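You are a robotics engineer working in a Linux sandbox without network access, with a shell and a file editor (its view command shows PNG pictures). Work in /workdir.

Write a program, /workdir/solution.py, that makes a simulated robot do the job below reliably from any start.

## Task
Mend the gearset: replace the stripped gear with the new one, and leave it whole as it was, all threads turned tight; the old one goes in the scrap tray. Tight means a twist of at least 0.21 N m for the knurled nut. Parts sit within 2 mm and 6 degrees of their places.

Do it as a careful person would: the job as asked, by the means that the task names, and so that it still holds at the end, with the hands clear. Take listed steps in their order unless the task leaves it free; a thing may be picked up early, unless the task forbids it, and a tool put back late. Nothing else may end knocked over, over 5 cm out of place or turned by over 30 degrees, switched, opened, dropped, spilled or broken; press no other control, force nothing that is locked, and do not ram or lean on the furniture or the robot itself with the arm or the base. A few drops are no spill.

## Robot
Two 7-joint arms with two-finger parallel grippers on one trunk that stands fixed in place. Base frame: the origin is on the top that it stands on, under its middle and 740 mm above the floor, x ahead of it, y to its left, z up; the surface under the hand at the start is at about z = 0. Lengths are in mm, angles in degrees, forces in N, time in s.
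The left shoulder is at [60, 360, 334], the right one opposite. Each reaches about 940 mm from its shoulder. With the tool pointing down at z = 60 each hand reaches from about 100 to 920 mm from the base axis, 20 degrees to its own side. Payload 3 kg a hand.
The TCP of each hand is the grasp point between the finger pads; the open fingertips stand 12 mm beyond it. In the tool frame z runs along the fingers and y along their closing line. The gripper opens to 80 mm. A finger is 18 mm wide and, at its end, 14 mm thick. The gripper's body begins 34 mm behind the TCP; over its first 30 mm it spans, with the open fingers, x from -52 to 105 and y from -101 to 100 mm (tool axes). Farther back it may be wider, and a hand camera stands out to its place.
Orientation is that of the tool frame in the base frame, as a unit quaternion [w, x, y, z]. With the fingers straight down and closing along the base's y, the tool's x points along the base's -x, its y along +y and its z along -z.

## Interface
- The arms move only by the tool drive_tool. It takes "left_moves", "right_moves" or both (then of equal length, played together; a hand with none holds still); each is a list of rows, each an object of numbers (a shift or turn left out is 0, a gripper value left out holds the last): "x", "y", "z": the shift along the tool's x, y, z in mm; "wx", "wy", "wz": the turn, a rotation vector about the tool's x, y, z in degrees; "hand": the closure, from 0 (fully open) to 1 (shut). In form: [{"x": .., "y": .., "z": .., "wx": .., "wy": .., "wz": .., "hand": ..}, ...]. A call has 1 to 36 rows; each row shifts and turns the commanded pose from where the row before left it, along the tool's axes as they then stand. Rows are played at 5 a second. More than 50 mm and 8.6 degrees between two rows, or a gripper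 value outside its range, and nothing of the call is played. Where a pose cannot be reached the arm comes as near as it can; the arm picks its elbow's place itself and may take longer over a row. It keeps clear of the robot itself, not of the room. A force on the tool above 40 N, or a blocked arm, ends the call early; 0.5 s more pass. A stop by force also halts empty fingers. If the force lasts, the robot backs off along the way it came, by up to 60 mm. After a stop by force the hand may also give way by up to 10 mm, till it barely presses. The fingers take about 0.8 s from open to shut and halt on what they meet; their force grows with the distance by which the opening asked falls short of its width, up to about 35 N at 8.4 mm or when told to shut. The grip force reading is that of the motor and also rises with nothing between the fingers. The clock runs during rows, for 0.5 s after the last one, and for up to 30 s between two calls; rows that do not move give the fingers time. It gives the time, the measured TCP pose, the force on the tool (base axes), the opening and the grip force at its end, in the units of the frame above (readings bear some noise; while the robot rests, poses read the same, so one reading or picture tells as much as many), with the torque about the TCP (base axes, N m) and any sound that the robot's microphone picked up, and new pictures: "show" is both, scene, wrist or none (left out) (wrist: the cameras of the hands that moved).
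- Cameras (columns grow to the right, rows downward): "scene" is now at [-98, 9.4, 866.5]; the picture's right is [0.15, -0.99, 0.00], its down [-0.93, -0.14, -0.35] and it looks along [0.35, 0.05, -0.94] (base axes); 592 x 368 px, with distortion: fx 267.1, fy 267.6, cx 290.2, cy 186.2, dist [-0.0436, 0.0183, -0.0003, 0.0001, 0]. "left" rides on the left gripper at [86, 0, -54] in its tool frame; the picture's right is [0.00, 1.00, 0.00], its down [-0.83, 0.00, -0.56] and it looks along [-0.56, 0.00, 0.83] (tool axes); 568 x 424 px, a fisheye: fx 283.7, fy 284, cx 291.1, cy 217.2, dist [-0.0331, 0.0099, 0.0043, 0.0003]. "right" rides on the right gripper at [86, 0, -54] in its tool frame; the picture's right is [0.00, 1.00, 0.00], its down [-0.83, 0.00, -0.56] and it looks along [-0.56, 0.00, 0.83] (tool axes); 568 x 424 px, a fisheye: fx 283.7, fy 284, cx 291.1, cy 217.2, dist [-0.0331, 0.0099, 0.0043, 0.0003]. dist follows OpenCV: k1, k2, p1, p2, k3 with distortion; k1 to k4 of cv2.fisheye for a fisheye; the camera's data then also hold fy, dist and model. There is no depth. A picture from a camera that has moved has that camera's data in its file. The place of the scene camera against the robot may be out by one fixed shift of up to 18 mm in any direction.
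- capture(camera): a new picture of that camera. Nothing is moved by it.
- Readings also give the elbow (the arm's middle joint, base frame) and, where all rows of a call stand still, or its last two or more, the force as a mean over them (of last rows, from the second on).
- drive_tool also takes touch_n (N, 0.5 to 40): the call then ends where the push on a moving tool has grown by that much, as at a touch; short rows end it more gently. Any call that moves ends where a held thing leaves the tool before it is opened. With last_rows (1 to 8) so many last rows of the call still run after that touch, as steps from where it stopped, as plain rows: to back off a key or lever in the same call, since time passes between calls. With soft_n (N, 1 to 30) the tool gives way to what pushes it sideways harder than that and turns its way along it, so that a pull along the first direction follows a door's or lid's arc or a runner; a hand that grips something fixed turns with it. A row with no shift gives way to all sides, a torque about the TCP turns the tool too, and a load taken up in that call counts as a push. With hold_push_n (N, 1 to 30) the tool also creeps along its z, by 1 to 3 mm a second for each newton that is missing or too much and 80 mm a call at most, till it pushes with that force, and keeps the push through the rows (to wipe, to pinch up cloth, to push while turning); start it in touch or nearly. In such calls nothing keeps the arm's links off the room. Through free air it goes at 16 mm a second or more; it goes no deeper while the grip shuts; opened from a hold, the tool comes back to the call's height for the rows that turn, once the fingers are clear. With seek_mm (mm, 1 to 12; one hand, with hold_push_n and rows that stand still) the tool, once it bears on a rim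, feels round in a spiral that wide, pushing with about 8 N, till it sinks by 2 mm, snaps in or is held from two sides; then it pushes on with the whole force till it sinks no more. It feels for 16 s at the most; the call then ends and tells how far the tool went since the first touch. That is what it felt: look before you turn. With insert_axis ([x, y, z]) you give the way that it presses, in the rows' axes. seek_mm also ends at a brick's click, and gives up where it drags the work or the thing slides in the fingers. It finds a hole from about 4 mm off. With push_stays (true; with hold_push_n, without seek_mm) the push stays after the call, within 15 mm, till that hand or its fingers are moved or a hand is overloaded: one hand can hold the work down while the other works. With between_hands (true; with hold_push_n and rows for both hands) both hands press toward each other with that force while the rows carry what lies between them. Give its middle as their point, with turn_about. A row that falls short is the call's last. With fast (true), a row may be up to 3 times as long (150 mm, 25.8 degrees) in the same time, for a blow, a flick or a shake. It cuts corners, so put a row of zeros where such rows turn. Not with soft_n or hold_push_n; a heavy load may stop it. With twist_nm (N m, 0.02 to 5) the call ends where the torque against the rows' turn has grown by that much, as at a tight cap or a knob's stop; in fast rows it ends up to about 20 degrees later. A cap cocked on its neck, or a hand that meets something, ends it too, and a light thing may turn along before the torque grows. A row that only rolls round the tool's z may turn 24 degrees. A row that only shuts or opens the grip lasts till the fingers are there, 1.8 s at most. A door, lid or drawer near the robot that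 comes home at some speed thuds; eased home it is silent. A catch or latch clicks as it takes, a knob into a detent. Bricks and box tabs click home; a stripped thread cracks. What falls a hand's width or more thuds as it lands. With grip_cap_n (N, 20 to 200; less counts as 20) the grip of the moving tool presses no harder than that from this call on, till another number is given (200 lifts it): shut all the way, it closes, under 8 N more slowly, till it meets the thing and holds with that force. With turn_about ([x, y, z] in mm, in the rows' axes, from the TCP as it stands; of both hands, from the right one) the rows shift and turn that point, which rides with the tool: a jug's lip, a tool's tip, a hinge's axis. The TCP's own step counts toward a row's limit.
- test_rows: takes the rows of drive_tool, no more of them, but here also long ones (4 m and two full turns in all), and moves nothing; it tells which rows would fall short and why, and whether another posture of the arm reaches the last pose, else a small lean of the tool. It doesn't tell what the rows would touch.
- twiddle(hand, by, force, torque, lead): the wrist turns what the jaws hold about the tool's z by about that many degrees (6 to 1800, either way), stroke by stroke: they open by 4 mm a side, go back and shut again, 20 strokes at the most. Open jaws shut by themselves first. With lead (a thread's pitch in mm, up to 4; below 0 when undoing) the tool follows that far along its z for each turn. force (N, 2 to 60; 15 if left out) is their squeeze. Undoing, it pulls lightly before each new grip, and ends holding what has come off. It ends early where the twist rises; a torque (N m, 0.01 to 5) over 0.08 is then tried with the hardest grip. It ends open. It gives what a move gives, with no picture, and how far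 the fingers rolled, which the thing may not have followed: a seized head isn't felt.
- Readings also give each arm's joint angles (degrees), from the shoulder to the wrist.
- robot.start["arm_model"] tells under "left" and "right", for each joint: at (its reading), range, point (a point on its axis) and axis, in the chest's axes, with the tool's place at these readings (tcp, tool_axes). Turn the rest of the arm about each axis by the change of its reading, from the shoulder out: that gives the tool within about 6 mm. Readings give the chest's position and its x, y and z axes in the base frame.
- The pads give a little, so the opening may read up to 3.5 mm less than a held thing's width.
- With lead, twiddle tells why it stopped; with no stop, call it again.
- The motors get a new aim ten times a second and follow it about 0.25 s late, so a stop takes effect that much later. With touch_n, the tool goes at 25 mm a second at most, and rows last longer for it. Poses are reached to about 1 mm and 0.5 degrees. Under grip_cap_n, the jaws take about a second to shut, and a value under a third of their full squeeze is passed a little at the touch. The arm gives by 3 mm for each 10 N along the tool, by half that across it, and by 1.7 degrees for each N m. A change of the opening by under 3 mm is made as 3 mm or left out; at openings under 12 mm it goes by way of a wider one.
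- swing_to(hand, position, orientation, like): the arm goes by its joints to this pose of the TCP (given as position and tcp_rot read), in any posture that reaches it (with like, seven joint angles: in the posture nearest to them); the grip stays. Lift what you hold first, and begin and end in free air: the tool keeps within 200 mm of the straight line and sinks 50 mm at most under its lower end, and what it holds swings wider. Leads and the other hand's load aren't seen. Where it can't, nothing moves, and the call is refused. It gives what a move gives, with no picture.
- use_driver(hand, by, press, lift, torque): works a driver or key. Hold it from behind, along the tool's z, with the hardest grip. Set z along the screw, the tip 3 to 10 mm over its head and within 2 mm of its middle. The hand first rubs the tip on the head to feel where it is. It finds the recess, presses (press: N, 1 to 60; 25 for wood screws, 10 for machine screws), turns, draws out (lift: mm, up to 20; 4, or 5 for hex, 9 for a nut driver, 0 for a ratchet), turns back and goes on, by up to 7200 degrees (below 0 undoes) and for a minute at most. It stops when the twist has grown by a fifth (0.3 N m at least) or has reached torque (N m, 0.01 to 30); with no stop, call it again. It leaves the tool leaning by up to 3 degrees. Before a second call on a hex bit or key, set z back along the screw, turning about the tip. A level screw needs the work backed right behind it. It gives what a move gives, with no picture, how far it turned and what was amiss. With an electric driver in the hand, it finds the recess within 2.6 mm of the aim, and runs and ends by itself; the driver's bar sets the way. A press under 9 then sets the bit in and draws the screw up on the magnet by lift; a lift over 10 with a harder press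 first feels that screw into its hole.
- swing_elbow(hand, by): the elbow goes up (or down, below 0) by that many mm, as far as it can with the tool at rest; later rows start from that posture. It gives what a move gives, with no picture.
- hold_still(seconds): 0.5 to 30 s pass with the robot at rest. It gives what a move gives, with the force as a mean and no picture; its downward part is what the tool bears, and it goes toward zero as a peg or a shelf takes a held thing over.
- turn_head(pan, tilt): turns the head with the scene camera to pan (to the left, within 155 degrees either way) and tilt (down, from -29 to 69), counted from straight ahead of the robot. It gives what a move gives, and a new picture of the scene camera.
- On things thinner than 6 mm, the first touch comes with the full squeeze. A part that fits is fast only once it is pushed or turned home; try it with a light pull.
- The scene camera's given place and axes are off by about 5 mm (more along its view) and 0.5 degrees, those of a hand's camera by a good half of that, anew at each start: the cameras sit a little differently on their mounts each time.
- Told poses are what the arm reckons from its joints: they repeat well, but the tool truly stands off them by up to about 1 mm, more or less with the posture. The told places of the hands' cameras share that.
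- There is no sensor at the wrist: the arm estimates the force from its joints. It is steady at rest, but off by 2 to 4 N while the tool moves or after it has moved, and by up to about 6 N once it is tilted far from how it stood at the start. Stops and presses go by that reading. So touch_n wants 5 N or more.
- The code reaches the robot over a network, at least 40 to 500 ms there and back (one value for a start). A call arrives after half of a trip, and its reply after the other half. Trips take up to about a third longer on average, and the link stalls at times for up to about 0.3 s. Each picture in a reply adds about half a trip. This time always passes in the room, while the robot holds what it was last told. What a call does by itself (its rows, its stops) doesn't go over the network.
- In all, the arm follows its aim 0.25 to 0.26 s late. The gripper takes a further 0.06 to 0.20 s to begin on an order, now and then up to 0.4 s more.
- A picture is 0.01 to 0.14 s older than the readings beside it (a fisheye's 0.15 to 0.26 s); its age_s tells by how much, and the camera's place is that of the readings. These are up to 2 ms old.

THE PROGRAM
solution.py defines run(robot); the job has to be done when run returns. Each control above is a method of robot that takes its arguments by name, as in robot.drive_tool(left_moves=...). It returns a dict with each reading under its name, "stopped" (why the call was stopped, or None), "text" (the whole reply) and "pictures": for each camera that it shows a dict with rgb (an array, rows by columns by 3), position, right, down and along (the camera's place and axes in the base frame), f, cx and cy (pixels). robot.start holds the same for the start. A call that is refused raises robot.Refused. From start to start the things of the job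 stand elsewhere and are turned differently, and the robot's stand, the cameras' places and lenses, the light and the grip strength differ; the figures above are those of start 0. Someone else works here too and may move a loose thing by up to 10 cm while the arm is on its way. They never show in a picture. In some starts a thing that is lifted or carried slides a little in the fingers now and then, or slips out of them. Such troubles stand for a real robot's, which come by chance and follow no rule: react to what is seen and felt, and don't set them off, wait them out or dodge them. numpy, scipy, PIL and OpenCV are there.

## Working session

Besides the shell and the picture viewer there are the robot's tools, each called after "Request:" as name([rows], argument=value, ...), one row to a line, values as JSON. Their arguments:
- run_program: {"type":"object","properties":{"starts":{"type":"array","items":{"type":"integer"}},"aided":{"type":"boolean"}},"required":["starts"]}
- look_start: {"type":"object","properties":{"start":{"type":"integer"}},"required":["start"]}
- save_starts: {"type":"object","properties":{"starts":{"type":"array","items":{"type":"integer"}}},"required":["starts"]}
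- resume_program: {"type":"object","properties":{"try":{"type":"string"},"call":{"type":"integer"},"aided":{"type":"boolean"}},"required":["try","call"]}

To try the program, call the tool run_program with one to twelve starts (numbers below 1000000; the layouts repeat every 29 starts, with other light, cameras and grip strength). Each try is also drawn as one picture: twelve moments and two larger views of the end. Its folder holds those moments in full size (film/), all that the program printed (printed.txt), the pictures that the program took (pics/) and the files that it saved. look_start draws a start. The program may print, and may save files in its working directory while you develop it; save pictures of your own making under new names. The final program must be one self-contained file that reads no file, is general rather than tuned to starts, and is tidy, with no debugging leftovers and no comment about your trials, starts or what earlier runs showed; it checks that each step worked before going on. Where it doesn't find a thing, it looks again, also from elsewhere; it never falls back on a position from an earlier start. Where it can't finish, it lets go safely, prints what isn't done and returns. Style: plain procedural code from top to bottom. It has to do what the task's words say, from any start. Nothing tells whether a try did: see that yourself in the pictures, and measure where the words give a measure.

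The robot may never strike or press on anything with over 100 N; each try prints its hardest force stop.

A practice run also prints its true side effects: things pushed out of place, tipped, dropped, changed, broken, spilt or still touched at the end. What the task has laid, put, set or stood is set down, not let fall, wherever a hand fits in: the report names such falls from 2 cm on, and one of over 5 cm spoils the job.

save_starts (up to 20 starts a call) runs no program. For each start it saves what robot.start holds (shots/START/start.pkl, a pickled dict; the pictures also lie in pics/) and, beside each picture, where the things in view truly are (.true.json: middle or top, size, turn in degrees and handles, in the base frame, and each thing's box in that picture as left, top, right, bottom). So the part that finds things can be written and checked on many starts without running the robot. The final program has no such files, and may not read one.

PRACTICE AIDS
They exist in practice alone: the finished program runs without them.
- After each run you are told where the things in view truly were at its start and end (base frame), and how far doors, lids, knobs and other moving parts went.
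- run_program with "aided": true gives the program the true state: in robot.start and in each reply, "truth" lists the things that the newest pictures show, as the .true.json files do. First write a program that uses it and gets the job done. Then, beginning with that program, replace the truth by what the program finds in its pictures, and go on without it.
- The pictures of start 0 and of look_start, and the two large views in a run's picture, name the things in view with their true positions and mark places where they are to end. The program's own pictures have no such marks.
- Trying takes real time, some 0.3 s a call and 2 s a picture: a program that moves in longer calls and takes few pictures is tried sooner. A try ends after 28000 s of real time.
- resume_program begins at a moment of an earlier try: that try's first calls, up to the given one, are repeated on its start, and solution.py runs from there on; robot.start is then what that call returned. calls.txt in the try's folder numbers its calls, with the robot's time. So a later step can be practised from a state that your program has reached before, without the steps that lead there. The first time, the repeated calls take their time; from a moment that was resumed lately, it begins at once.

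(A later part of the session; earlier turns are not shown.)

```bash
cd /workdir && cat src/10_base.py src/50_plan.py src/60_move.py
```

```text
"""Mend the gearset: take off nut, sleeve and retainer, change the stripped gear, build it up again.

Lengths are in mm and angles in degrees. A pose is a 4 x 4 matrix in the base frame.
`job` is a namespace with all that is known: the last readings, the poses of the things and
a map of heights. Things are found by their colour and measured by fitting their edges.
"""
from contextlib import suppress
from types import SimpleNamespace

import cv2
import numpy as np
from scipy import ndimage
from scipy.sparse.csgraph import dijkstra
from scipy.spatial.transform import Rotation

HANDS = ("left", "right")
NUT, SLEEVE, RETAINER, OLD, NEW = "nut", "sleeve", "retainer", "stripped gear", "new gear"
TRAY, MOTOR = "tray", "motor"

# A part's frame lies in the middle of its lower face. radius: where it is gripped; grip: the
# TCP's height over that face; seat: the height of that face in the gearset; peg: the top of
# the shaft or pin that it goes on; turn: the angle by which its shape repeats.
PARTS = {
    NUT: dict(radius=16.5, height=12.5, grip=13.0, seat=110.6, peg=126, turn=0),
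    SLEEVE: dict(radius=10.2, height=15.6, grip=13.5, seat=95.0, peg=126, turn=0),
    RETAINER: dict(radius=13.6, height=15.0, grip=17.0, seat=80.0, peg=126, turn=120),
    OLD: dict(radius=26.0, height=14.0, grip=13.5, seat=65.0, peg=88, turn=0),
    NEW: dict(radius=26.0, height=14.0, grip=13.5, seat=65.0, peg=88, turn=15),
}
SIDED = (NUT, RETAINER)  # these have a right way up
PINS = ((-36.0, 0.0), (18.0, -31.18), (18.0, 31.18))
PITCH, THREAD = 1.75, 10.5  # of the nut: its way for each turn, and its whole way on the thread
TRAY_FLOOR = 4.0
TORQUE = 0.35  # N m; the nut counts as tight from 0.21 on
BENCH = np.array([300.0, 0.0, 0.0])
REST = np.array([0.0, -20, 0, 112, 0, 100, 0])  # the joint angles of an idle arm
SURVEYS = ([(290, 170, 0, 30), (470, 170, 0, 30), (530, 130, -170, 10), (470, 360, 0, 30)],
           [(380, 130, -90, 20), (330, 450, 0, 30), (560, 250, 0, 30), (470, 360, 0, 30)])
GEARSET_MATCH, TRAY_MATCH, PART_MATCH, HELD_MATCH, FOUND_MATCH = 0.2, 0.2, 0.2, 0.15, 0.25


class GiveUp(Exception):
    """The job cannot be finished."""


class Setback(Exception):
    """A step went wrong; look again and repeat it."""


# ---------------------------------------------------------------- poses

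def pose(position=(0, 0, 0), turn=(0, 0, 0)):
    """The pose with this position and this rotation vector."""
    result = np.eye(4)
    result[:3, :3] = cv2.Rodrigues(np.radians(np.asarray(turn, float)))[0]
    result[:3, 3] = position
    return result


def spun(angle):
    return pose(turn=(0, 0, angle))


def raised(frame, by):
    return pose((0, 0, by)) @ frame


def inverse(frame):
    return np.linalg.inv(frame)


def carried(frame, points):
    """Points of a frame (or of a stack of frames) in the frame above it."""
    return points @ np.swapaxes(frame[..., :3, :3], -1, -2) + frame[..., None, :3, 3]


def turn_of(matrix):
    return Rotation.from_matrix(matrix[..., :3, :3]).as_rotvec(degrees=True)


def tilt_of(frame):
    return np.degrees(np.arccos(np.clip(frame[2, 2], -1, 1)))


def yaw_of(frame):
    return np.degrees(np.arctan2(frame[1, 0], frame[0, 0]))


def apart(one, other):
    return np.linalg.norm(one[:3, 3] - other[:3, 3])


def askew(one, other):
    return np.linalg.norm(turn_of(inverse(one) @ other))


def nudged(frame, step):
    """The frame shifted by step[:3] and turned about its origin by step[3:], in base axes."""
    result = pose(turn=step[3:]) @ frame
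    result[:3, 3] = frame[:3, 3] + step[:3]
    return result


def downward(position, yaw, lean=0):
    """A tool pose with the fingers down. At yaw 0 the camera is on the robot's side; lean raises it."""
    return pose(position, (0, 0, yaw)) @ pose(turn=(0, 180 + lean, 0))


MOUNT = pose((86, 0, -54), (0, -34.2, 0)) @ spun(90)


# ---------------------------------------------------------------- the map of heights

CELL = 2.5
GRID = np.dstack(np.meshgrid(np.arange(-100, 850, CELL), np.arange(-850, 850, CELL), indexing="ij"))
TALL = 300


def heights_at(heights, points):
    cells = np.round((points[..., :2] - GRID[0, 0]) / CELL).astype(int)
    found = heights[cells[..., 0].clip(0, len(heights) - 1), cells[..., 1].clip(0, heights.shape[1] - 1)]
    return np.where(cells[..., 0] < 0, np.where(found > TALL + 50, found, 0), found)


def widened(heights, by):
    size = 2 * int(round(by / CELL)) + 1
    return cv2.dilate(heights, cv2.getStructuringElement(cv2.MORPH_ELLIPSE, (size, size)))


def carve(shots):
    """How high things can stand at each place, given that the pictures see bare wood past them."""
    places = GRID[::2, ::2]
    heights = np.full(places.shape[:2], TALL, np.float32)
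    for shot in shots:
        bare = cv2.morphologyEx(shot.colours["wood"], cv2.MORPH_OPEN, np.ones((5, 5), np.uint8))
        for z in range(0, TALL, 10):
            spots = project(shot, np.dstack([places, np.full(heights.shape, z)]))
            heights[(sample(bare, spots) > 0.7) & in_picture(shot, spots) & (heights > z)] = z
    return heights.repeat(2, 0).repeat(2, 1)


def footprint(frame, half_x, half_y):
    local = (GRID - frame[:2, 3]) @ frame[:2, :2]
    return (np.abs(local[..., 0]) < half_x) & (np.abs(local[..., 1]) < half_y)


def level_ridges(heights):
    """Let a long thing stand as high at its ends as in its middle: at the ends one sees under its overhang."""
    labels, count = ndimage.label(widened(-widened(-np.minimum(heights, 1), 50), 50))
    for label in range(1, count + 1):
        centre, size, angle = cv2.minAreaRect(GRID[labels == label].astype(np.float32))
        if 250 < max(size) < 600 and centre[0] > 200:
            frame = pose((*centre, 0), (0, 0, angle + 90 * (size[1] > size[0])))
            cells = footprint(frame, max(size) / 2 + CELL, min(size) / 2 + CELL)
            along, across = ((GRID[cells] - centre) @ frame[:2, :2] // 4).astype(int).T
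            inner = np.abs(along) < along.max() / 2
            bands = across - across.min() + 1
            profile = ndimage.median(heights[cells][inner], bands[inner], np.arange(bands.max() + 1))
            heights[cells] = np.fmax(heights[cells], np.array(profile)[bands])


def map_room(job, shots):
    """Map the walls, the mast and all things that are no part of the job."""
    heights = carve(shots)
    bare = heights == 0
    heights = widened(cv2.morphologyEx(heights, cv2.MORPH_OPEN, np.ones((3, 3), np.uint8)), 5)
    heights[GRID[:, 0, 0] > GRID[bare.sum(1) > 20, 0, 0].max()] = 2000
    heights[:, GRID[0, :, 1] < GRID[0, bare.sum(0) > 20, 1].min()] = 2000
    heights[footprint(pose((-60, 0, 0)), 95, 25)] = 2000
    job.room = heights
    for name in job.poses:
        unmap(job, name)
    level_ridges(job.room)


def unmap(job, name):
    """Take a thing that is known by its shape out of the map of the room."""
    half_x, half_y = {MOTOR: (60, 80), TRAY: (65, 50)}.get(name, 2 * [extent_of(SHAPES[name])])
    frame = job.poses[name] if name in (MOTOR, TRAY) else pose(middle(name, job.poses[name]))
    job.room[footprint(frame, half_x + 22, half_y + 22) & (job.room < (TALL if name == MOTOR else 110))] = 0
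    job.room[footprint(frame, 0.9 * half_x, 0.9 * half_y) & (job.room <= TALL)] = 0
    job.room = cv2.morphologyEx(job.room, cv2.MORPH_OPEN, np.ones((5, 5), np.uint8))


def shun(job, frame, radius, height=1):
    """Count the bench round this pose as taken by something of this height."""
    job.room[np.linalg.norm(GRID - frame[:2, 3], axis=2) < radius] += height


def obstacles(job, without=None):
    """Maps of heights with the job's things in them: snug, roomy, and for the middle of an arm's link."""
    heights = job.room.copy()
    things = [(MOTOR, gearset_shape(job, without))] + [(name, SHAPES[name]) for name in job.poses if name not in
                                                       (MOTOR, without) and (name == TRAY or not is_seated(job, name))]
    for name, body in things:
        near = np.abs(GRID - job.poses[name][:2, 3]).max(2) < 110
        for solid in body.solids:
            solid = moved_solid(job.poses[name], solid)
            solid = solid[solid[:, 2] > -0.02]
            room = solid[:, 3] + np.where(solid[:, 2] < 0.5, 3, 0.5) - GRID[near] @ solid[:, :2].T
            heights[near] = np.maximum(heights[near], (room / solid[:, 2].clip(1e-3)).min(1).clip(0, 130))
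    links = np.max([widened(heights, aside) + up for aside, up in ((55, 15), (45, 40), (30, 55))], 0)
    return SimpleNamespace(snug=heights, roomy=widened(heights, 10), links=links)


# ---------------------------------------------------------------- planning for an arm

def make_arm(start, hand):
    """The arm's axes, its tool and the centres of balls that fill its links, in the model's posture."""
    model = start["arm_model"][hand]
    chest = pose(start["chest position"])
    chest[:3, :3] = np.transpose(start["chest axes"])
    tool = pose(model["tcp"])
    tool[:3, :3] = Rotation.from_matrix(np.transpose(model["tool_axes"])).as_matrix()
    tool, point = chest @ tool, carried(chest, np.array(model["point"], float))
    axis = np.array(model["axis"], float) @ chest[:3, :3].T
    balls = [(0, point[0] + side * axis[1]) for side in (-65, 0, 65)] + [(1, (point[0] + point[2]) / 2)]
    balls += [(2, point[3] + side * axis[3]) for side in (-50, 50)]
    balls += [(3, point[3] + part * (point[4] - point[3])) for part in (0.3, 0.6)]
    balls += [(4, point[4] + side * axis[5]) for side in (-35, 35)]
    balls += [(6, carried(tool, np.array([0, 0, back]))[0]) for back in (-225, -160)]
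    return SimpleNamespace(at=np.array(model["at"]), limits=np.array(model["range"]), point=point, axis=axis, tool=tool,
                           links=[link for link, _ in balls], balls=np.array([ball for _, ball in balls]))


def link_moves(arm, joints):
    """For rows of joint angles: how each link has moved from the model's posture."""
    turns = Rotation.from_rotvec(((joints - arm.at)[..., None] * arm.axis).reshape(-1, 3), degrees=True)
    moves = np.tile(np.eye(4), (len(joints), 7, 1, 1))
    moves[..., :3, :3] = turns.as_matrix().reshape(-1, 7, 3, 3)
    moves[..., :3, 3] = arm.point - (moves[..., :3, :3] @ arm.point[..., None])[..., 0]
    for link in range(1, 7):
        moves[:, link] = moves[:, link - 1] @ moves[:, link]
    return moves


def tool_at(arm, joints):
    return link_moves(arm, joints[None])[0, 6] @ arm.tool


def balls_of(arm, moves):
    return carried(moves[:, arm.links], arm.balls[:, None])[:, :, 0]


def roll_sense(arm):
    """By how much the last joint's reading grows as the tool turns about its z."""
    return np.sign(arm.axis[6] @ arm.tool[:3, 2])


def rough_joints(arm, goals, twist=0):
    """Postures with the elbow up, and turned aside by `twist`, from which to solve for the goals."""
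    towards = goals[:, :3, 3] - 200 * goals[:, :3, 2] - arm.point[0]
    joints = np.tile((0.0, 0, 0, 130, 0, 50, 0), (len(goals), 1))
    joints[:, 0] = arm.axis[0, 2] * np.degrees(np.arctan2(towards[:, 1], towards[:, 0])) + twist
    joints[:, 2] = -twist
    offset = inverse(link_moves(arm, joints)[:, 6] @ arm.tool) @ goals
    joints[:, 6] = roll_sense(arm) * np.degrees(np.arctan2(offset[:, 1, 0], offset[:, 0, 0]))
    return joints


def posture(arm, goal):
    return solve(arm, goal[None], rough_joints(arm, goal[None]), 60)[0][0]


def idle(arm, point):
    """The posture of an arm while the other one works at this point: the shoulder turns its narrow side to it."""
    x, y, _ = point - arm.point[0]
    turn = arm.axis[0, 2] * np.degrees(np.arctan2(y, x))
    return REST + (turn, 0, -turn, 0, 0, 0, 0)


def solve(arm, goals, joints, rounds=30):
    """Joint angles near the given ones that bring the tool to the goals, and whether they do."""
    low, high = arm.limits.T + [[2.5], [-2.5]]
    for _ in range(rounds):
        moves = link_moves(arm, joints)
        tools = moves[:, 6] @ arm.tool
        error = np.hstack([goals[:, :3, 3] - tools[:, :3, 3],
                           4 * turn_of(goals[:, :3, :3] @ tools[:, :3, :3].transpose(0, 2, 1))])
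        axes = (moves[..., :3, :3] @ arm.axis[..., None])[..., 0]
        levers = tools[:, None, :3, 3] - carried(moves, arm.point[:, None])[:, :, 0]
        rates = np.concatenate([np.radians(np.cross(axes, levers)), 4 * axes], 2)
        step = (rates @ np.linalg.solve(rates.transpose(0, 2, 1) @ rates + 0.1 * np.eye(6), error[..., None]))[..., 0]
        joints = joints + step / np.maximum(1, np.abs(step[:, :6]).max(1, keepdims=True) / 15)
        joints[:, :6] = joints[:, :6].clip(low[:6], high[:6])
    joints[:, 6] = (joints[:, 6] - arm.limits[6].mean() + 180) % 360 - 180 + arm.limits[6].mean()
    return joints, (np.abs(error).max(1) < 1) & (joints[:, 6] > low[6]) & (joints[:, 6] < high[6])


def hand_points(width):
    """Points on the skin of the fingers, the gripper, its camera and the wrist, in the tool frame."""
    gap = width / 2
    half = [(x, gap + y, z) for x in (-9, 0, 9) for y, z in ((0, 12.7), (7, 12.7), (14, 12.7), (14, -6), (26, -25))]
    half += [(x, y, -34) for y in range(4, 103, 7) for x in (-17, -6, 6, 17)]
    half += [(x * (30 - y / 8), y, z) for y in range(4, 103, 14) for x in (-1, 1) for z in (-55, -100)]
    half += [(x, y, z) for y in (3, 10, 16) for x, z in ((-53, -82), (-53, -46), (-44, -46), (-35, -46), (-26, -46),
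                                                         (111, -68), (102, -56), (94, -48), (85, -53), (76, -60))]
    half += [(x, 3, -56 - 0.4 * (110 - x)) for x in range(36, 76, 8)]
    half += [(x, y, z) for x, y in ((45, 10), (-45, 10), (25, 95), (-25, 95)) for z in (-115, -155)]
    return np.vstack([half, np.multiply(half, (1, -1, 1))])


def clearance(heights, tools, points):
    """For each tool pose: by how much its lowest point is over the map."""
    places = carried(tools, points)
    return (places[..., 2] - heights_at(heights, places)).min(-1)


def link_gap(arm, maps, moves):
    """For rows of postures: by how much the links, from the elbow on, are clear of the room."""
    balls = balls_of(arm, moves)[:, 4:]
    return (balls[..., 2] - heights_at(maps.links, balls)).min(1)


def self_gap(job, hand, moves, points, other_joints):
    """For rows of postures: by how much forearm and hand are well clear of the rest of the robot."""
    arm, other = job.arms[hand], job.arms[other_hand(hand)]
    other_moves = link_moves(other, other_joints[None])
    balls, skin = balls_of(arm, moves), carried(moves[:, 6] @ arm.tool, points[::7])
    other_palm = carried(other_moves[0, 6] @ other.tool, np.array([(0, 60, -50), (0, -60, -50), (60, 0, -50)]))
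    fixed = np.vstack([balls_of(other, other_moves)[0], other_palm])
    fixed = np.concatenate([np.broadcast_to(fixed, (len(moves),) + fixed.shape), balls[:, :4]], 1)
    columns = np.linalg.norm(skin[:, :, None, :2] - [arm.point[0, :2], other.point[0, :2]], axis=3).min(2)
    columns -= np.select([skin[..., 2] < 150, skin[..., 2] < arm.point[0, 2]], [107, 88], -100)
    return np.min([np.linalg.norm(balls[:, 6:, None] - fixed[:, None], axis=3).min((1, 2)) - 145,
                   np.linalg.norm(skin[:, :, None] - fixed[:, None], axis=3).min((1, 2)) - 80, columns.min(1)], 0)


def strain(arm, joints):
    """How awkward rows of joint angles are."""
    room = np.minimum(joints - arm.limits[:, 0], arm.limits[:, 1] - joints)
    return (25 * (ramp(room, 20, 0) ** 2).sum(1) + 0.04 * np.abs(joints[:, [2, 4]]).sum(1)
            + (np.abs(joints[:, 4]) - 70).clip(0))


def rank(job, hand, maps, goals, costs, lift, points):
    """The ways to come down by `lift` onto one of the goals, the best first: (cost, goal, joint angles above it)."""
    arm, goals, costs = job.arms[hand], np.array(goals), np.array(costs, float)
    order = np.argsort(costs)[:4000]
    goals, costs = goals[order], costs[order]
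    costs += np.where(clearance(maps.snug, goals, points) < 0, np.inf, 0)
    costs += 1.5 * (-clearance(maps.roomy, goals, points)).clip(0, 15)
    order = np.argsort(costs)[:min(300, np.isfinite(costs).sum())].repeat(3)
    if not len(order):
        return []
    goals, costs = goals[order], costs[order]
    joints = rough_joints(arm, goals, np.resize((0, 45, -45), len(goals)))
    other_joints = idle(job.arms[other_hand(hand)], goals[0, :3, 3])
    for share, rounds in ((0, 30), (0.5, 8), (1, 8)):
        before = joints
        joints, reached = solve(arm, raised(goals, share * lift), joints, rounds)
        moves = link_moves(arm, joints)
        gap = np.minimum(link_gap(arm, maps, moves), self_gap(job, hand, moves, points, other_joints) + 10)
        reached &= (gap > -10) & (share == 0 or np.abs(joints - before).max(1) < 40)
        costs = costs + np.where(reached, strain(arm, joints) / 3 + 0.02 * (25 - gap).clip(0) ** 2, np.inf)
    costs += 0.02 * np.abs(joints - joints_of(job, hand)).sum(1)
    return [(costs[k], goals[k], joints[k]) for k in np.argsort(costs) if np.isfinite(costs[k])]


def gaps_of(job, hand, maps, joints, points):
    """For rows of joint angles: the gaps of hand, links and robot itself, which must not fall below 0, and a risk."""
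    arm = job.arms[hand]
    moves = link_moves(arm, joints)
    tools = moves[:, 6] @ arm.tool
    gaps = np.array([clearance(maps.snug, tools, points) - 4, link_gap(arm, maps, moves) + 10,
                     self_gap(job, hand, moves, points, joints_of(job, other_hand(hand))) + 25])
    return gaps, ramp(clearance(maps.roomy, tools, points), 12, 0) + (ramp(gaps[1:], 40, 0) ** 2).sum(0)


def roadmap(job, hand, maps, joints, points):
    """A net of postures: the present one, the wanted one, and free ones beside and above these two."""
    arm, ends = job.arms[hand], np.array([joints_of(job, hand), joints])
    shifts = np.array([pose((x, y, z)) for x, y in ((0, 0), (80, 0), (0, 80), (0, -80), (130, 130), (130, -130))
                       for z in (0, 50, 110, 200, 300)][1:])
    starts = ends.repeat(len(shifts), 0)
    goals = np.tile(shifts, (2, 1, 1)) @ link_moves(arm, starts)[:, 6] @ arm.tool
    vias, reached = solve(arm, goals, starts)
    vias = np.vstack([vias[reached & (goals[:, 2, 3] < 480) & (np.abs(vias - starts).max(1) < 90)], REST])
    gaps, risk = gaps_of(job, hand, maps, vias, points)
    nodes = np.vstack([ends, vias[(gaps.min(0) > 0) & (risk < 0.5)]])
    costs = 15 + np.linalg.norm((nodes - nodes[:, None]) * (1, 1, 0.7, 1, 0.4, 0.4, 0.2), axis=2)
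    return SimpleNamespace(nodes=nodes, costs=costs, checked=set())


def is_direct(way):
    """Whether a way of the tool keeps as near to the straight line as a swing must."""
    astray = np.linalg.norm(way[:, None] - np.linspace(way[0], way[-1], 20), axis=2).min(1)
    return astray.max() < 190 and way[:, 2].min() > way[[0, -1], 2].min() - 45


def route(job, hand, maps, net, points, start):
    """The nodes by which the arm gets from `start` to the wanted posture, clear of all things and low if laden."""
    arm = job.arms[hand]
    while True:
        total, onward = dijkstra(net.costs.T, indices=1, return_predecessors=True)
        if np.isinf(total[start]):
            return []
        path = [start]
        while path[-1] != 1:
            path.append(onward[path[-1]])
        fresh = set(zip(path, path[1:])) - net.checked
        if not fresh:
            return path[1:]
        net.checked |= fresh
        for leg in fresh:
            one, other = net.nodes[list(leg)]
            steps = np.linspace(one, other, 2 + int(np.abs(other - one).max() / 1.5))
            gaps, risk = gaps_of(job, hand, maps, steps, points)
            way = (link_moves(arm, steps)[:, 6] @ arm.tool)[:, :3, 3]
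            free = is_direct(way) and (gaps.min(1) >= np.minimum(gaps[:, [0, -1]].min(1) - 1, 0)).all()
            lofty = ramp(way[:, 2], 120, 420) * (hand in job.held)
            net.costs[leg] += 8 * (risk + lofty).sum() if free else np.inf


# ---------------------------------------------------------------- moving and looking

def other_hand(hand):
    return HANDS[1 - HANDS.index(hand)]


def joints_of(job, hand):
    return np.array(job.now[hand + "_joint angles"], float)


def width_of(job, hand):
    return job.now[hand + "_gripper_width"]


def tool_of(job, hand):
    frame, (w, x, y, z) = pose(job.now[hand + "_position"]), job.now[hand + "_tcp_rot"]
    frame[:3, :3] = Rotation.from_quat([x, y, z, w]).as_matrix()
    return frame


def skin_of(job, hand):
    """The hand's points, with those of a part that it holds."""
    points = hand_points(width_of(job, hand))
    if hand in job.held:
        name, frame = job.held[hand]
        points = np.vstack([points, carried(frame, SHAPES[name].edges[::6, :3])])
    return points


def lose(job, name, near):
    """Note that a thing has to be sought, and where to begin."""
    job.poses.pop(name, None)
    on_top = np.linalg.norm((near - job.poses[MOTOR])[:2, 3]) < 60
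    job.hints[name] = np.array([*near[:2, 3], 60 * on_top])


def note(job, reply):
    """Keep a reply's readings, and see that what a hand held is still in it."""
    job.now = reply
    for hand, (name, _) in list(job.held.items()):
        if width_of(job, hand) < 0.4 * PARTS[name]["radius"] or "held thing left" in (reply["stopped"] or ""):
            del job.held[hand]
            lose(job, name, tool_of(job, hand))
            job.aim[hand] = tool_of(job, hand)
            raise Setback(f"the {name} slipped from the fingers")
    return reply


def row_of(shift, turn):
    return dict(zip(("x", "y", "z", "wx", "wy", "wz"), map(float, (*shift, *turn))))


def rows_between(start, goal, step):
    run, turn = goal[:3, 3] - start[:3, 3], turn_of(inverse(start) @ goal)
    count = int(np.clip(np.ceil(max(np.linalg.norm(run) / step, np.linalg.norm(turn) / 8)), 1, 36))
    return [row_of(run / count @ (start @ pose(turn=turn * k / count))[:3, :3], turn / count) for k in range(count)]


def verdict(job, hand, goal):
    """What the robot has to say about a straight move to the goal."""
    step = inverse(job.aim[hand]) @ goal
    return job.robot.test_rows(**{hand + "_moves": [row_of(step[:3, 3], turn_of(step))]})["text"]


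def play(job, hand, rows, goal, **options):
    """Play rows that lead to the goal; says whether the tool got there without a stop."""
    reply = job.robot.drive_tool(**{hand + "_moves": rows}, **options)
    job.aim[hand] = goal
    note(job, reply)
    tool = tool_of(job, hand)
    arrived = not reply["stopped"] and apart(tool, goal) < 7 and askew(tool, goal) < 4
    if not arrived:
        job.aim[hand] = tool
    return arrived


def drive(job, hand, goal, step=15, **options):
    """Move the tool in a straight line."""
    return play(job, hand, rows_between(job.aim[hand], goal, step), goal, **options)


def rise(job, hand, height):
    """Lift the tool straight up to this height."""
    goal = raised(job.aim[hand], max(0, height - job.aim[hand][2, 3]))
    return drive(job, hand, goal, 10)


def set_width(job, hand, width):
    return note(job, job.robot.drive_tool(**{hand + "_moves": [{"hand": float(np.clip(1 - width / 80, 0, 1))}]}))


def swing(job, hand, joints, goal):
    """Go by the joints to a pose; says whether the robot took the order and carried it out."""
    x, y, z, w = Rotation.from_matrix(goal[:3, :3]).as_quat().tolist()
    try:
        reply = job.robot.swing_to(hand=hand, position=goal[:3, 3].tolist(), orientation=[w, x, y, z],
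                                   like=joints.tolist())
    except job.robot.Refused:
        return False
    job.aim[hand] = goal
    note(job, reply)
    if reply["stopped"]:
        job.aim[hand] = tool_of(job, hand)
        rise(job, hand, job.aim[hand][2, 3] + 30)
        raise Setback(f"the {hand} arm was stopped on its way")
    return True


def travel(job, hand, maps, joints, goal):
    """Bring the tool to a pose in free air, round all that is known; says whether it got there."""
    points, here = skin_of(job, hand), 0
    net = roadmap(job, hand, maps, joints, points)
    for _ in range(3):
        for node in route(job, hand, maps, net, points, here):
            if not swing(job, hand, net.nodes[node], goal if node == 1 else tool_at(job.arms[hand], net.nodes[node])):
                net.costs[here, node] = np.inf
                break
            here = node
        if here == 1:
            return True
    return False


def rest(job, hand, point=BENCH):
    """Put an arm out of the way of the other one, which is to work at this point."""
    joints = idle(job.arms[hand], point)
    if np.abs(joints_of(job, hand) - joints).max() > 15:
        travel(job, hand, obstacles(job), joints, tool_at(job.arms[hand], joints))


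def hover(job, hand, maps, ways, lift):
    """Go to `lift` over the best of the ranked goals that the robot can come down onto, and give that goal."""
    seen, failures = [], 0
    for _, goal, joints in ways:
        if len(seen) == 80 or failures == 12:
            break
        if any((np.abs(joints - earlier) < (8, 8, 8, 8, 8, 8, 40)).all() for earlier in seen):
            continue
        seen.append(joints)
        rest(job, other_hand(hand), goal[:3, 3])
        if failures and "no clear posture reaches" in verdict(job, hand, goal):
            continue
        if travel(job, hand, maps, joints, raised(goal, lift)) and "fall short" not in verdict(job, hand, goal):
            return goal
        failures += 1
    return None


def look(job, hand):
    """A picture of the hand's camera with the arm at rest."""
    reply = note(job, job.robot.drive_tool(**{hand + "_moves": [{"x": 0}]}, show="wrist"))
    shot = make_shot(reply["pictures"][hand], tool_of(job, hand), job.mounts[hand], width_of(job, hand))
    shot.hand = hand
    return shot


def remount(job, shots):
    """Place earlier pictures anew with the cameras' mounts as they are known now."""
    for shot in shots:
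        shot.camera = shot.tool @ job.mounts[shot.hand]
    return shots


def look_at(job, hands, point, distance, earlier=()):
    """A picture of a point from about this far, and from another side than the earlier pictures."""
    maps, ways = obstacles(job), {}
    for hand in hands:
        goals, costs = [], []
        for yaw in range(0, 360, 30):
            for lean in (0, 15, 30):
                for far in (1, 1.25, 1.6):
                    turn = downward((0, 0, 0), yaw, lean)
                    goal = pose(point - (turn @ job.mounts[hand] @ pose((0, 0, far * distance)))[:3, 3]) @ turn
                    alike = [goal[:2, 1] @ shot.tool[:2, 1] for shot in earlier]
                    goals.append(goal)
                    costs.append(0.4 * lean + 40 * (far - 1) + 60 * max([0.0] + alike) + 30 * (hand != job.worker))
        ways[hand] = rank(job, hand, maps, goals, costs, 0, hand_points(80) + (0, 0, 15))
    for hand in sorted((hand for hand in hands if ways[hand]), key=lambda hand: ways[hand][0][0]):
        set_width(job, hand, 80)
        if hover(job, hand, maps, ways[hand], 0) is not None:
            return look(job, hand)
    return None
```

```bash
cd /workdir && cat src/70_survey.py; ls runs; cat dev/lg.sh; cat dev/tail.py
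```

```text
# ---------------------------------------------------------------- getting to know the bench

def survey(job, stations):
    """Pictures of the bench by both hands from high up; a station is x, the distance from the middle, yaw and lean."""
    shots = []
    for hand, side in zip(HANDS, (1, -1)):
        for x, aside, yaw, lean in stations:
            goal = downward((x, side * aside, 400), yaw, lean)
            if job.room is None:
                swing(job, hand, posture(job.arms[hand], goal), goal)
            else:
                rest(job, other_hand(hand))
                travel(job, hand, obstacles(job), posture(job.arms[hand], goal), goal)
            shots.append(look(job, hand))
    return shots


def levelled(frame):
    return pose((frame[0, 3], frame[1, 3], 0), (0, 0, yaw_of(frame)))


def calibrate(job, hand):
    """Find how the camera really sits on the hand, from pictures of the gearset from three sides."""
    shots, sightings = [], []
    for distance in (200, 170, 170, 200, 230):
        shot = look_at(job, [hand], carried(job.poses[MOTOR], np.array([0, 0, 85]))[0], distance, shots)
        if shot is not None:
            match, frame = sight_gearset(job, [shot], levelled(job.poses[MOTOR])[:3, 3], 130)
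            if match > GEARSET_MATCH:
                if apart(frame, job.poses[MOTOR]) > 25:
                    shots, sightings = [], []
                move_gearset(job, levelled(frame))
                shots.append(shot)
                sightings.append(frame)
        if len(shots) == 3:
            break
    else:
        raise GiveUp("the gearset could not be seen from close by")
    rates = np.vstack([np.hstack([np.eye(3)[:, :2], -shot.camera[:3, :3]]) for shot in shots] + [0.1 * np.eye(5)[2:]])
    first = np.linalg.lstsq(rates, np.concatenate([frame[:3, 3] for frame in sightings] + [np.zeros(3)]), rcond=None)[0]
    job.mounts[hand] = job.mounts[hand] @ pose(first[2:])
    base = pose((*first[:2], 0), (0, 0, yaw_of(sightings[-1])))

    def place(x, shot):
        return shot.camera @ inverse(pose(x[:3], x[3:6])) @ inverse(shot.camera) @ nudged(base, [*x[6:9], 0, 0, x[9]])

    x = fit(gearset_shape(job), remount(job, shots), place, (2, 2, 2, 0.3, 0.3, 0.3, 2, 2, 0.5, 1), (4, 3, 2, 1.5, 1.5))
    job.mounts[hand] = job.mounts[hand] @ pose(x[:3], x[3:6])
    move_gearset(job, nudged(base, [*x[6:8], 0, 0, 0, x[9]]))
    return remount(job, shots)


def prepare(robot):
    job = SimpleNamespace(robot=robot, now=robot.start, poses={MOTOR: pose()}, hints={}, held={}, room=None,
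                          pin=0, phase=0.0, tight=False, failed=[])
    job.arms = {hand: make_arm(robot.start, hand) for hand in HANDS}
    job.aim = {hand: tool_of(job, hand) for hand in HANDS}
    job.mounts = {hand: MOUNT for hand in HANDS}
    for name in (NUT, SLEEVE, RETAINER, OLD):
        job.poses[name] = seat_of(job, name)
    return job


def explore(job):
    """Look over the bench, find the gearset, the tray and the new gear, and calibrate both cameras."""
    shots = []
    swing(job, "right", REST, tool_at(job.arms["right"], REST))
    for stations in SURVEYS:
        shots += survey(job, stations)
        match, frame = sight_gearset(job, shots, BENCH, 500)
        if match > 0.1:
            break
    else:
        raise GiveUp("the gearset was not found")
    move_gearset(job, levelled(frame))
    job.worker = max(HANDS, key=lambda hand: np.linalg.norm(job.arms[hand].point[0] - frame[:3, 3]))
    map_room(job, shots)
    calibrate(job, other_hand(job.worker))
    close = calibrate(job, job.worker)
    job.pin = worn_pin(job, close)
    job.poses[OLD] = seat_of(job, OLD)
    remount(job, shots)
    match, frame = sight_tray(job, shots, BENCH, 500)
    if match > TRAY_MATCH:
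        job.poses[TRAY] = frame
    for spot in likely_spots(job, NEW, shots)[:1]:
        job.poses[NEW] = pose(spot)
    map_room(job, shots + close)


def register(job, shot, others=()):
    """Measure the gearset afresh in this picture."""
    body, expected = gearset_shape(job), levelled(job.poses[MOTOR])
    frame = fit_pose(body, [shot], expected, (2, 2, 1.5, 0.1, 0.1, 0.5), (4, 3, 2, 1.5, 1.5), others)
    if match_of(body, [shot], frame, others) > GEARSET_MATCH:
        move_gearset(job, frame)
        return
    match, frame = sight_gearset(job, [shot], expected[:3, 3], 140)
    if match > GEARSET_MATCH:
        move_gearset(job, levelled(frame))
    raise Setback("the gearset is not where it was")


def tooth_phase(job, shot, others=()):
    """By how much the two sound gears are turned from having a tooth point at the shaft."""
    phases = np.arange(-7.5, 7.5, 0.5)
    flanks = shape([teeth(14)], [], {})
    marks = [sum(edge_match(flanks, [shot], job.poses[MOTOR] @ pose((*pin, 65), (0, 0, phase)), others)
                 for k, pin in enumerate(PINS) if k != job.pin) for phase in phases]
    return float(np.angle(np.sum(marks * np.exp(2j * np.pi * phases / 15)), deg=True) / 24)


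def is_on_peg(job, name):
    x, y, z = middle(name, inverse(seat_of(job, name)) @ job.poses[name])
    return np.hypot(x, y) < 3 and z > 0 and slant_of(job.poses[name]) < 8


def observe(job, name, shot):
    """Measure a part afresh in this picture, where it was or near by; notes it as lost if it is not there."""
    known = job.poses[name]
    if is_on_peg(job, name):
        register(job, shot)
        match, frame = sight_on_peg(job, name, [shot])
    elif slant_of(known) < 1:
        match, frame = sight_flat(job, name, [shot], known, 24)
    else:
        match, frame = best_fit(SHAPES[name], [shot], [known], (1, 1, 0.7, 2, 2, 2), solids_of(job, name))
    if match < PART_MATCH:
        lose(job, name, known)
        raise Setback(f"the {name} is not where it was")
    job.poses[name] = frame


def likely_spots(job, name, shots, tilt=0, room=None):
    """Places on the bench at which pictures from afar show the part's colour, the likeliest first."""
    frames = colour_search(SHAPES[name], shots, attitudes(name, [tilt]), BENCH, 700, 4, room)
    return [middle(name, frame) * (1, 1, 0) for frame in by_place(frames, 12, 1) if is_possible(job, name, frame)]


def inspect(job, name, spot):
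    """Look at a place closely from two sides; says whether the thing was found near it."""
    shots = []
    for _ in range(2):
        shot = look_at(job, HANDS, spot, 200, shots)
        shots += [] if shot is None else [shot]
    if not shots:
        return False
    match, frame = sight_tray(job, shots, spot, 130) if name == TRAY else sight_fallen(job, name, shots, spot, 130)
    found = match > (TRAY_MATCH if name == TRAY else FOUND_MATCH) and np.linalg.norm((frame[:3, 3] - spot)[:2]) < 70
    if found:
        job.poses[name] = frame
        if heights_at(job.room, frame[:3, 3]) >= 20:
            unmap(job, name)
    elif match > 0.1 and np.linalg.norm((frame[:3, 3] - spot)[:2]) >= 70:
        job.hints[name] = frame[:3, 3]
    return found


def search(job, name):
    """Find a thing: near where it was last, on the gearset, then all over the bench."""
    for _ in range(2):
        if name in job.hints and inspect(job, name, job.hints.pop(name)):
            return
    for stations in SURVEYS:
        shots = survey(job, stations)
        if name == TRAY:
            spots = [sight_tray(job, shots, BENCH, 500)[1][:3, 3]]
        else:
            flat, on_edge = (likely_spots(job, name, shots, tilt, job.room) for tilt in (0, 90))
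            spots = flat[:1] + [job.poses[MOTOR][:3, 3] + (0, 0, 60)] + on_edge[:1] + flat[1:3] + on_edge[1:3]
        for number, spot in enumerate(spots):
            if any(np.linalg.norm(spot - earlier) < 40 for earlier in spots[:number]):
                continue
            if inspect(job, name, spot) or name in job.hints and inspect(job, name, job.hints.pop(name)):
                return
    raise GiveUp(f"the {name} was not found")

003_start3
004_start3
005_start3
006_start3
007_start0
007_start10
007_start12
007_start13
007_start15
007_start17
007_start18
007_start2
007_start21
007_start24
007_start4
007_start7
008_start11
008_start19
008_start48
008_start77
009_start19
010_start19
011_start0
011_start19
012_start19
013_start0
013_start19
013_start3
013_start7
014_start0
014_start19
014_start3
014_start7
015_start19
016_start0
016_start1
016_start10
016_start11
016_start12
016_start13
016_start2
016_start4
016_start5
016_start6
016_start8
016_start9
017_start1
017_start10
017_start12
017_start13
017_start14
017_start15
017_start16
017_start17
017_start18
017_start20
017_start21
017_start6
018_start12
019_start12
019_start13
019_start22
019_start23
019_start24
019_start25
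019_start26
019_start27
019_start28
019_start35
019_start44
019_start50
020_start13
020_start41
020_start42
020_start58
020_start59
020_start60
020_start61
020_start62
020_start63
020_start64
020_start65
020_start66
021_start0
021_start1
021_start10
021_start11
021_start2
021_start3
021_start4
021_start5
021_start6
021_start7
021_start8
021_start9
022_start100
022_start101
022_start102
022_start103
022_start104
022_start105
022_start106
022_start107
022_start108
022_start109
022_start110
022_start111
#!/bin/bash
# lg.sh run pattern before after
grep -E -B${3:-3} -A${4:-3} "$2" /workdir/runs/$1/log.txt | sed -E 's/ j=\[[^]]*\]//; s/stopped in row ([0-9]+) \([a-z]+ hand\): the force on the tool changed.*/TOUCH r\1/; s/ like_off=[0-9]+//; s/, /,/g; s/\.0\b//g' | cut -c1-${5:-200}


# ======== development only: log and record
import pickle as _pk, time as _time, traceback as _tb, builtins as _bi
_LOG = open("log.txt", "w"); _REC = []; _T = {}; _SHORT = []
_NAMES = {"knurled nut": NUT, "spacer sleeve": SLEEVE, "retainer plate": RETAINER, "stripped gear": OLD, "new gear": NEW, "scrap tray": TRAY}
def _log(*a): _bi.print(*a, file=_LOG); _LOG.flush()
def print(*a):
    _log("##", *a); _SHORT.append(" ".join(map(str, a))[:90])
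def _r(v, n=1): return np.round(np.asarray(v, float), n).tolist()
class _Robot:
    def __init__(self, robot): self._r = robot; self.start = robot.start; self.Refused = robot.Refused; self.n = 0
    def __getattr__(self, name):
        def call(**k):
            self.n += 1
            try: r = getattr(self._r, name)(**k)
            except self._r.Refused as e:
                _REC.append((name, k, e.args)); _log(f"{self.n} {name} REFUSED {e}"[:300]); raise
            _REC.append((name, k, {a: ({c: dict(p, rgb=cv2.imencode('.png', p['rgb'])[1]) for c, p in b.items()} if a == 'pictures' else b) for a, b in r.items()}))
            for t in r.get("truth") or []:
                if t["name"] in _NAMES: _T[_NAMES[t["name"]]] = (t["centre"], t["yaw"], t["tilt"])
            held = ""
            if "job" in _T:
                for hh, (nm, fr) in _T["job"].held.items():
                    if nm in _T and hh + "_position" in r and any(_NAMES.get(t["name"]) == nm for t in r.get("truth") or []):
                        tl = tool_of(SimpleNamespace(now=r), hh); held += f" in={_r(carried(inverse(tl), np.array(_T[nm][0]))[0], 0)}/{_T[nm][2]}"
            h = k.get("hand") or ("left" if "left_moves" in k else "right")
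            if name == "test_rows":
                if "fall short" in r["text"]: _log(f"{self.n} test_rows", r["text"][:300].replace("\n", " "))
            elif h + "_position" in r:
                extra = {a: b for a, b in k.items() if a not in ("hand", "left_moves", "right_moves", "position", "orientation", "like")}
                off = f" like_off={np.abs(np.subtract(k['like'], r[h + '_joint angles'])).max():.0f}" if "like" in k else ""
                _log(f"{self.n} {name[:5]} {h[0]} t={r['time_s']:.0f} p={r[h + '_position']} w={r[h + '_gripper_width']} F={_r(r[h + '_contact_force'], 0)} j={[int(j) for j in r[h + '_joint angles']]}{off}{held} {extra or ''} {(r['stopped'] or '')[:160]}")
            return r
        return call
def _wrap(name, show):
    f = globals()[name]
    def g(*a, **k):
        out = f(*a, **k); _log("   >", name, show(out, *a)); return out
    globals()[name] = g
def _nm(body): return next((n for n, s in SHAPES.items() if s is body), "set")
def _ps(T): return None if T is None else f"{_r(T[:3, 3])} yaw {yaw_of(T):.1f} tilt {tilt_of(T):.1f}"
_wrap("best_fit", lambda o, body, *a: f"{_nm(body)} m={o[0]:.2f} {_ps(o[1])} true {_T.get(_nm(body))}")
_wrap("register", lambda o, job, shot, *a: f"{_ps(job.poses[MOTOR])} m={match_of(gearset_shape(job), [shot], job.poses[MOTOR], *a):.2f}")
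_wrap("calibrate", lambda o, job, h: f"{h} {_r((inverse(MOUNT) @ job.mounts[h])[:3, 3])} {_r(turn_of(inverse(MOUNT) @ job.mounts[h]), 2)} {_ps(job.poses[MOTOR])}")
_wrap("measure_hold", lambda o, job, h, shot: f"{job.held[h][0]} m={match_of(SHAPES[job.held[h][0]], [shot], shot.tool @ job.held[h][1]):.2f} {_r(job.held[h][1][:3, 3])} axis {_r(np.degrees(job.held[h][1][:2, 2]))} world {_ps(shot.tool @ job.held[h][1])} true {_T.get(job.held[h][0])}")
_wrap("tooth_phase", lambda o, *a: round(o, 1))
_wrap("rank", lambda o, job, h, maps, goals, *a: f"{h} {len(goals)}->{len(o)} " + (f"cost {o[0][0]:.0f} at {_r(o[0][1][:3, 3], 0)} j={_r(o[0][2], 0)}" if o else ""))
_wrap("prepare", lambda o, *a: _T.__setitem__("job", o))
_wrap("inspect", lambda o, job, name, spot: f"{name} at {_r(spot, 0)} {o} {_ps(job.poses.get(name))} true {_T.get(name)}")
_run = run
def run(robot):
    t0 = _time.process_time()
    try: _run(_Robot(robot))
    except Exception:
        _log(_tb.format_exc()); _SHORT.append("CRASH " + _tb.format_exc()[-300:])
    _pk.dump(dict(start=robot.start, calls=_REC), open("rec.pkl", "wb"))
    _bi.print(" | ".join(_SHORT)[-700:], f"cpu {_time.process_time() - t0:.0f}")
```

```bash
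cd /workdir && dev/lg.sh 022_start108 "no hand gets" 42 22 210; cat runs/022_start108/printed.txt | head -20; ls runs/022_start108
```

```text
271 drive l t=588 p=[420.5,230.1,12.6] w=68.8 F=[0,1,0]  
272 drive l t=590 p=[419.8,230.1,74] w=68.8 F=[0,0,-2]  
273 drive l t=591 p=[419.9,230.1,73.9] w=68.8 F=[0,0,-2] {'show': 'wrist'} 
   > best_fit new gear m=0.69 [419.6,229.9,-0.3] yaw -155.8 tilt 0 true None
   > best_fit new gear m=0.69 [419.6,229.9,-0.3] yaw -155.8 tilt 0 true None
   > rank left 336->655 cost 1 at [420,230,13]
   > rank right 336->369 cost 52 at [420,230,13]
274 drive l t=595 p=[419.9,230.1,73.9] w=68.8 F=[1,0,-2]  
275 swing l t=596 p=[419.9,230.2,73.8] w=68.8 F=[-0,1,-2]  
277 drive l t=598 p=[419.9,230.2,73.8] w=68.8 F=[-0,1,-2] {'show': 'wrist'} 
   > best_fit new gear m=0.70 [419.6,230,-0.5] yaw -155.7 tilt 0.1 true None
   > best_fit new gear m=0.71 [419.6,230,-0.6] yaw -155.7 tilt 0.1 true None
278 drive l t=599 p=[419.9,230.2,73.8] w=68.8 F=[-0,1,-2]  
279 drive l t=601 p=[419.7,230.3,37.6] w=68.8 F=[1,0,0] {'touch_n': 15} 
280 drive l t=603 p=[419.7,230.4,13.3] w=68.8 F=[-0,-0,-0] {'touch_n': 10} 
281 drive l t=605 p=[419.6,230.4,13.3] w=50.6 F=[-0,-0,-0]  
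282 drive l t=607 p=[419.6,230.4,73.1] w=50.6 F=[0,-1,-2]  
   > rank left 24->10 cost 12 at [160,-140,78]
283 swing l t=618 p=[420.1,231.2,273.6] w=50.2 F=[-0,1,-1]  
284 swing l t=620 p=[159.5,-140.4,155.3] w=50 F=[0,-0,-0]  
286 drive l t=621 p=[159.9,-140.1,155.5] w=50 F=[0,-1,-0] {'show': 'wrist'} 
   > measure_hold new gear m=0.46 [0.2,0.1,23.1] axis [-0,-0] world [159.8,-140.1,132.4] yaw 164.9 tilt 0.3 true None
   > register [195.7,-140.2,-0.7] yaw 0.2 tilt 0 m=0.70
   > tooth_phase 0
287 drive l t=623 p=[159.6,-140.6,164.8] w=50 F=[1,-0,-0]  
288 drive l t=626 p=[159.6,-140.7,115.1] w=50 F=[1,0,-1] {'touch_n': 10} 
289 drive l t=629 p=[159.8,-140.5,87.9] w=50 F=[0,1,2] {'touch_n': 8} 
290 drive l t=631 p=[159.7,-140.5,86.7] w=68 F=[0,1,-0]  
291 drive l t=633 p=[159.7,-140.1,164.3] w=68 F=[1,1,0]  
292 drive l t=634 p=[159.6,-140.1,164.2] w=68 F=[1,1,0] {'show': 'wrist'} 
   > register [195.7,-139.9,-0.5] yaw 0.6 tilt 0 m=0.72
   > best_fit new gear m=0.75 [159.7,-140.3,64.3] yaw 0.7 tilt 0.2 true None
   > best_fit new gear m=0.76 [159.7,-140.3,64.2] yaw 0.7 tilt 0.3 true None
   > rank left 88->0 
   > rank right 88->0 
293 drive l t=637 p=[159.5,-140.1,164.1] w=0 F=[1,1,0]  
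   > rank left 145->358 cost 2 at [200,-0,52]
294 swing l t=640 p=[199.9,-0.3,112.3] w=0 F=[-1,0,-1]  
296 drive l t=643 p=[199.4,-0.2,65.8] w=0 F=[-1,1,0] {'touch_n': 10} 
297 drive l t=646 p=[199.4,0.2,41.9] w=0 F=[-0,-0,0] {'touch_n': 6} 
298 drive l t=651 p=[191.1,69.2,42.7] w=0 F=[0,-0,1] {'touch_n': 20} 
299 drive l t=653 p=[190.7,69.4,112.1] w=0 F=[-0,-0,-0]  
## Setback: no hand gets at the retainer
   > rank left 108->197 cost 9 at [193,64,113]
   > rank right 108->257 cost 35 at [179,41,113]
300 drive l t=656 p=[190.7,69.4,111.8] w=79.9 F=[-0,-0,-0]  
301 swing l t=657 p=[192.3,64.4,113.3] w=79.9 F=[0,0,0]  
303 drive l t=658 p=[192.4,64.1,113.5] w=79.9 F=[0,0,0] {'show': 'wrist'} 
   > rank left 108->197 cost 17 at [221,17,151]
   > rank right 108->257 cost 35 at [179,41,113]
304 drive l t=660 p=[192.4,64.1,113.5] w=79.9 F=[0,0,0]  
305 swing l t=666 p=[220.4,17.4,150.9] w=79.9 F=[-0,1,-0]  
307 drive l t=667 p=[220.4,17.5,150.9] w=79.9 F=[-0,1,-0] {'show': 'wrist'} 
   > best_fit retainer m=0.23 [184.3,55.3,5.6] yaw 57.5 tilt 4 true None
   > best_fit retainer m=0.23 [184.3,55.4,5.7] yaw 57.4 tilt 4.2 true None
   > best_fit retainer m=0.23 [184.3,55.4,5.7] yaw 57.4 tilt 4.2 true None
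   > best_fit retainer m=0.43 [186.5,52.6,16.8] yaw 56.4 tilt 28.1 true None
   > best_fit retainer m=0.48 [186.5,52.4,17.1] yaw 56 tilt 29.9 true None
   > best_fit retainer m=0.49 [186.5,52.4,17.1] yaw 55.9 tilt 30 true None
   > best_fit retainer m=0.35 [186.8,52,18.5] yaw 54.4 tilt 34.6 true None
   > best_fit retainer m=0.43 [186.6,52.3,17.7] yaw 55.2 tilt 32.5 true None
   > best_fit retainer m=0.49 [186.5,52.4,17.2] yaw 55.9 tilt 30.5 true None
   > best_fit retainer m=0.42 [188,50.2,21.4] yaw -176.2 tilt 141.2 true None
   > best_fit retainer m=0.54 [187.6,51.1,20.3] yaw -177.6 tilt 147.8 true None
   > best_fit retainer m=0.60 [187.4,51.4,19.8] yaw -177.9 tilt 150 true None
Setback: the retainer slipped from the fingers | Setback: no hand gets at the retainer | The gearset is mended. cpu 195
calls.txt
film
film.png
log.txt
pics
printed.txt
rec.pkl
solution.py
```

```bash
cd /workdir && dev/lg.sh 022_start108 "no hand gets" 0 75 170 | tail -52 | grep -v best_fit; ls runs/022_start108/pics | tail -30 | tr '\n' ' '; grep -n "best_fit tray" runs/022_start108/log.txt | cut -c1-140
```

```text
   > inspect retainer at [192,66,0] True [187.3,51.6,19.5] yaw -178.2 tilt 152 true None
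   > rank left 86->32 cost 102 at [179,38,20]
   > rank right 86->16 cost 146 at [179,38,20]
308 drive l t=683 p=[220.4,17.5,150.9] w=76 F=[-0,1,-0]  
309 swing l t=686 p=[179.4,37.6,79.7] w=76 F=[-0,-0,-1]  
311 drive l t=687 p=[179.2,37.9,79.7] w=76 F=[-0,-0,-0] {'show': 'wrist'} 
312 drive l t=688 p=[178.2,38.1,80.1] w=76 F=[-1,0,0]  
313 drive l t=690 p=[178.4,37.9,44.5] w=76 F=[-0,1,-0] {'touch_n': 15} 
314 drive l t=692 p=[178.4,38.7,19.8] w=76 F=[-1,-0,-0] {'touch_n': 10} 
315 drive l t=694 p=[178.4,38.7,19.8] w=58 F=[-1,-0,-0]  
316 drive l t=696 p=[178.3,39.1,79.3] w=58 F=[-1,-0,-1]  
   > rank left 864->324 cost 42 at [340,60,220]
   > rank right 648->200 cost 110 at [325,41,289]
317 drive r t=700 p=[483.1,-379,432.8] w=45 F=[1,-1,-0]  
318 swing l t=705 p=[339.8,60.7,279.8] w=58 F=[2,-1,-3]  
319 swing r t=708 p=[325.4,-39.2,329.5] w=45 F=[4,-1,1]  
320 drive l t=710 p=[339.6,60.4,279.6] w=58 F=[2,-1,-3] {'show': 'wrist'} 
   > measure_hold retainer m=0.00 [-0.5,-15,2.9] axis [-25.9,0.2] world [324.6,57.6,280] yaw 38.4 tilt 63.1 true None
321 drive r t=712 p=[324.8,15,301.6] w=45 F=[1,-3,0]  
322 drive r t=714 p=[324.8,41.3,288.8] w=45 F=[0,-4,1] {'touch_n': 8} 
323 drive r t=716 p=[324.7,40.9,288.4] w=27.4 F=[0,-3,1]  
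324 drive l t=717 p=[339.3,59.9,279.9] w=76 F=[2,-0,-1]  
325 drive l t=719 p=[340.2,150.4,280.3] w=76 F=[3,-0,-2]  
326 swing l t=724 p=[480.8,380.5,441.7] w=76 F=[1,1,-1]  
   > rank right 14400->375 cost 73 at [400,230,19]
327 swing l t=728 p=[462.9,372.9,497.6] w=76 F=[0,0,-2]  
328 swing r t=733 p=[324.1,41.3,339.4] w=27.4 F=[1,-0,-2]  
329 swing r t=737 p=[400.9,230.4,78] w=27.4 F=[1,-1,2]  
331 drive r t=740 p=[400.1,230.7,33.1] w=27.4 F=[0,-1,1] {'touch_n': 10} 
332 drive r t=743 p=[400.2,230.4,19.8] w=27.4 F=[2,-2,2] {'touch_n': 6} TOUCH r9
333 drive r t=744 p=[400.2,230.5,19.7] w=45.4 F=[2,-2,1]  
334 drive r t=746 p=[400,230,78.1] w=45.4 F=[1,-0,-0]  
335 drive r t=747 p=[400,230.1,77.9] w=45.4 F=[1,0,0] {'show': 'wrist'} 
   > rank left 336->691 cost 9 at [400,230,17]
   > rank right 336->394 cost 48 at [400,230,17]
336 drive l t=750 p=[463,372.9,497.6] w=45 F=[0,0,-1]  
337 swing r t=753 p=[399.7,150.6,378.1] w=45.4 F=[2,0,-0]  
338 swing r t=756 p=[483.3,-379.1,432.9] w=45.4 F=[2,-1,0]  
336_left.json 336_left.png 348_left.json 348_left.png 352_left.json 352_left.png 356_left.json 356_left.png 366_left.json 366_left.png 382_right.json 382_right.png 388_left.json 388_left.png 399_left.json 399_left.png 405_left.json 405_left.png 410_left.json 410_left.png 420_left.json 420_left.png 426_left.json 426_left.png 431_left.json 431_left.png 440_left.json 440_left.png 483_left.json 483_left.png 56:   > best_fit tray m=0.65 [144.5, 41.0, -4.2] yaw 104.3 tilt 0.0 true None
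263:   > best_fit tray m=0.39 [142.4, 40.9, -3.9] yaw 108.6 tilt 0.0 true None
```

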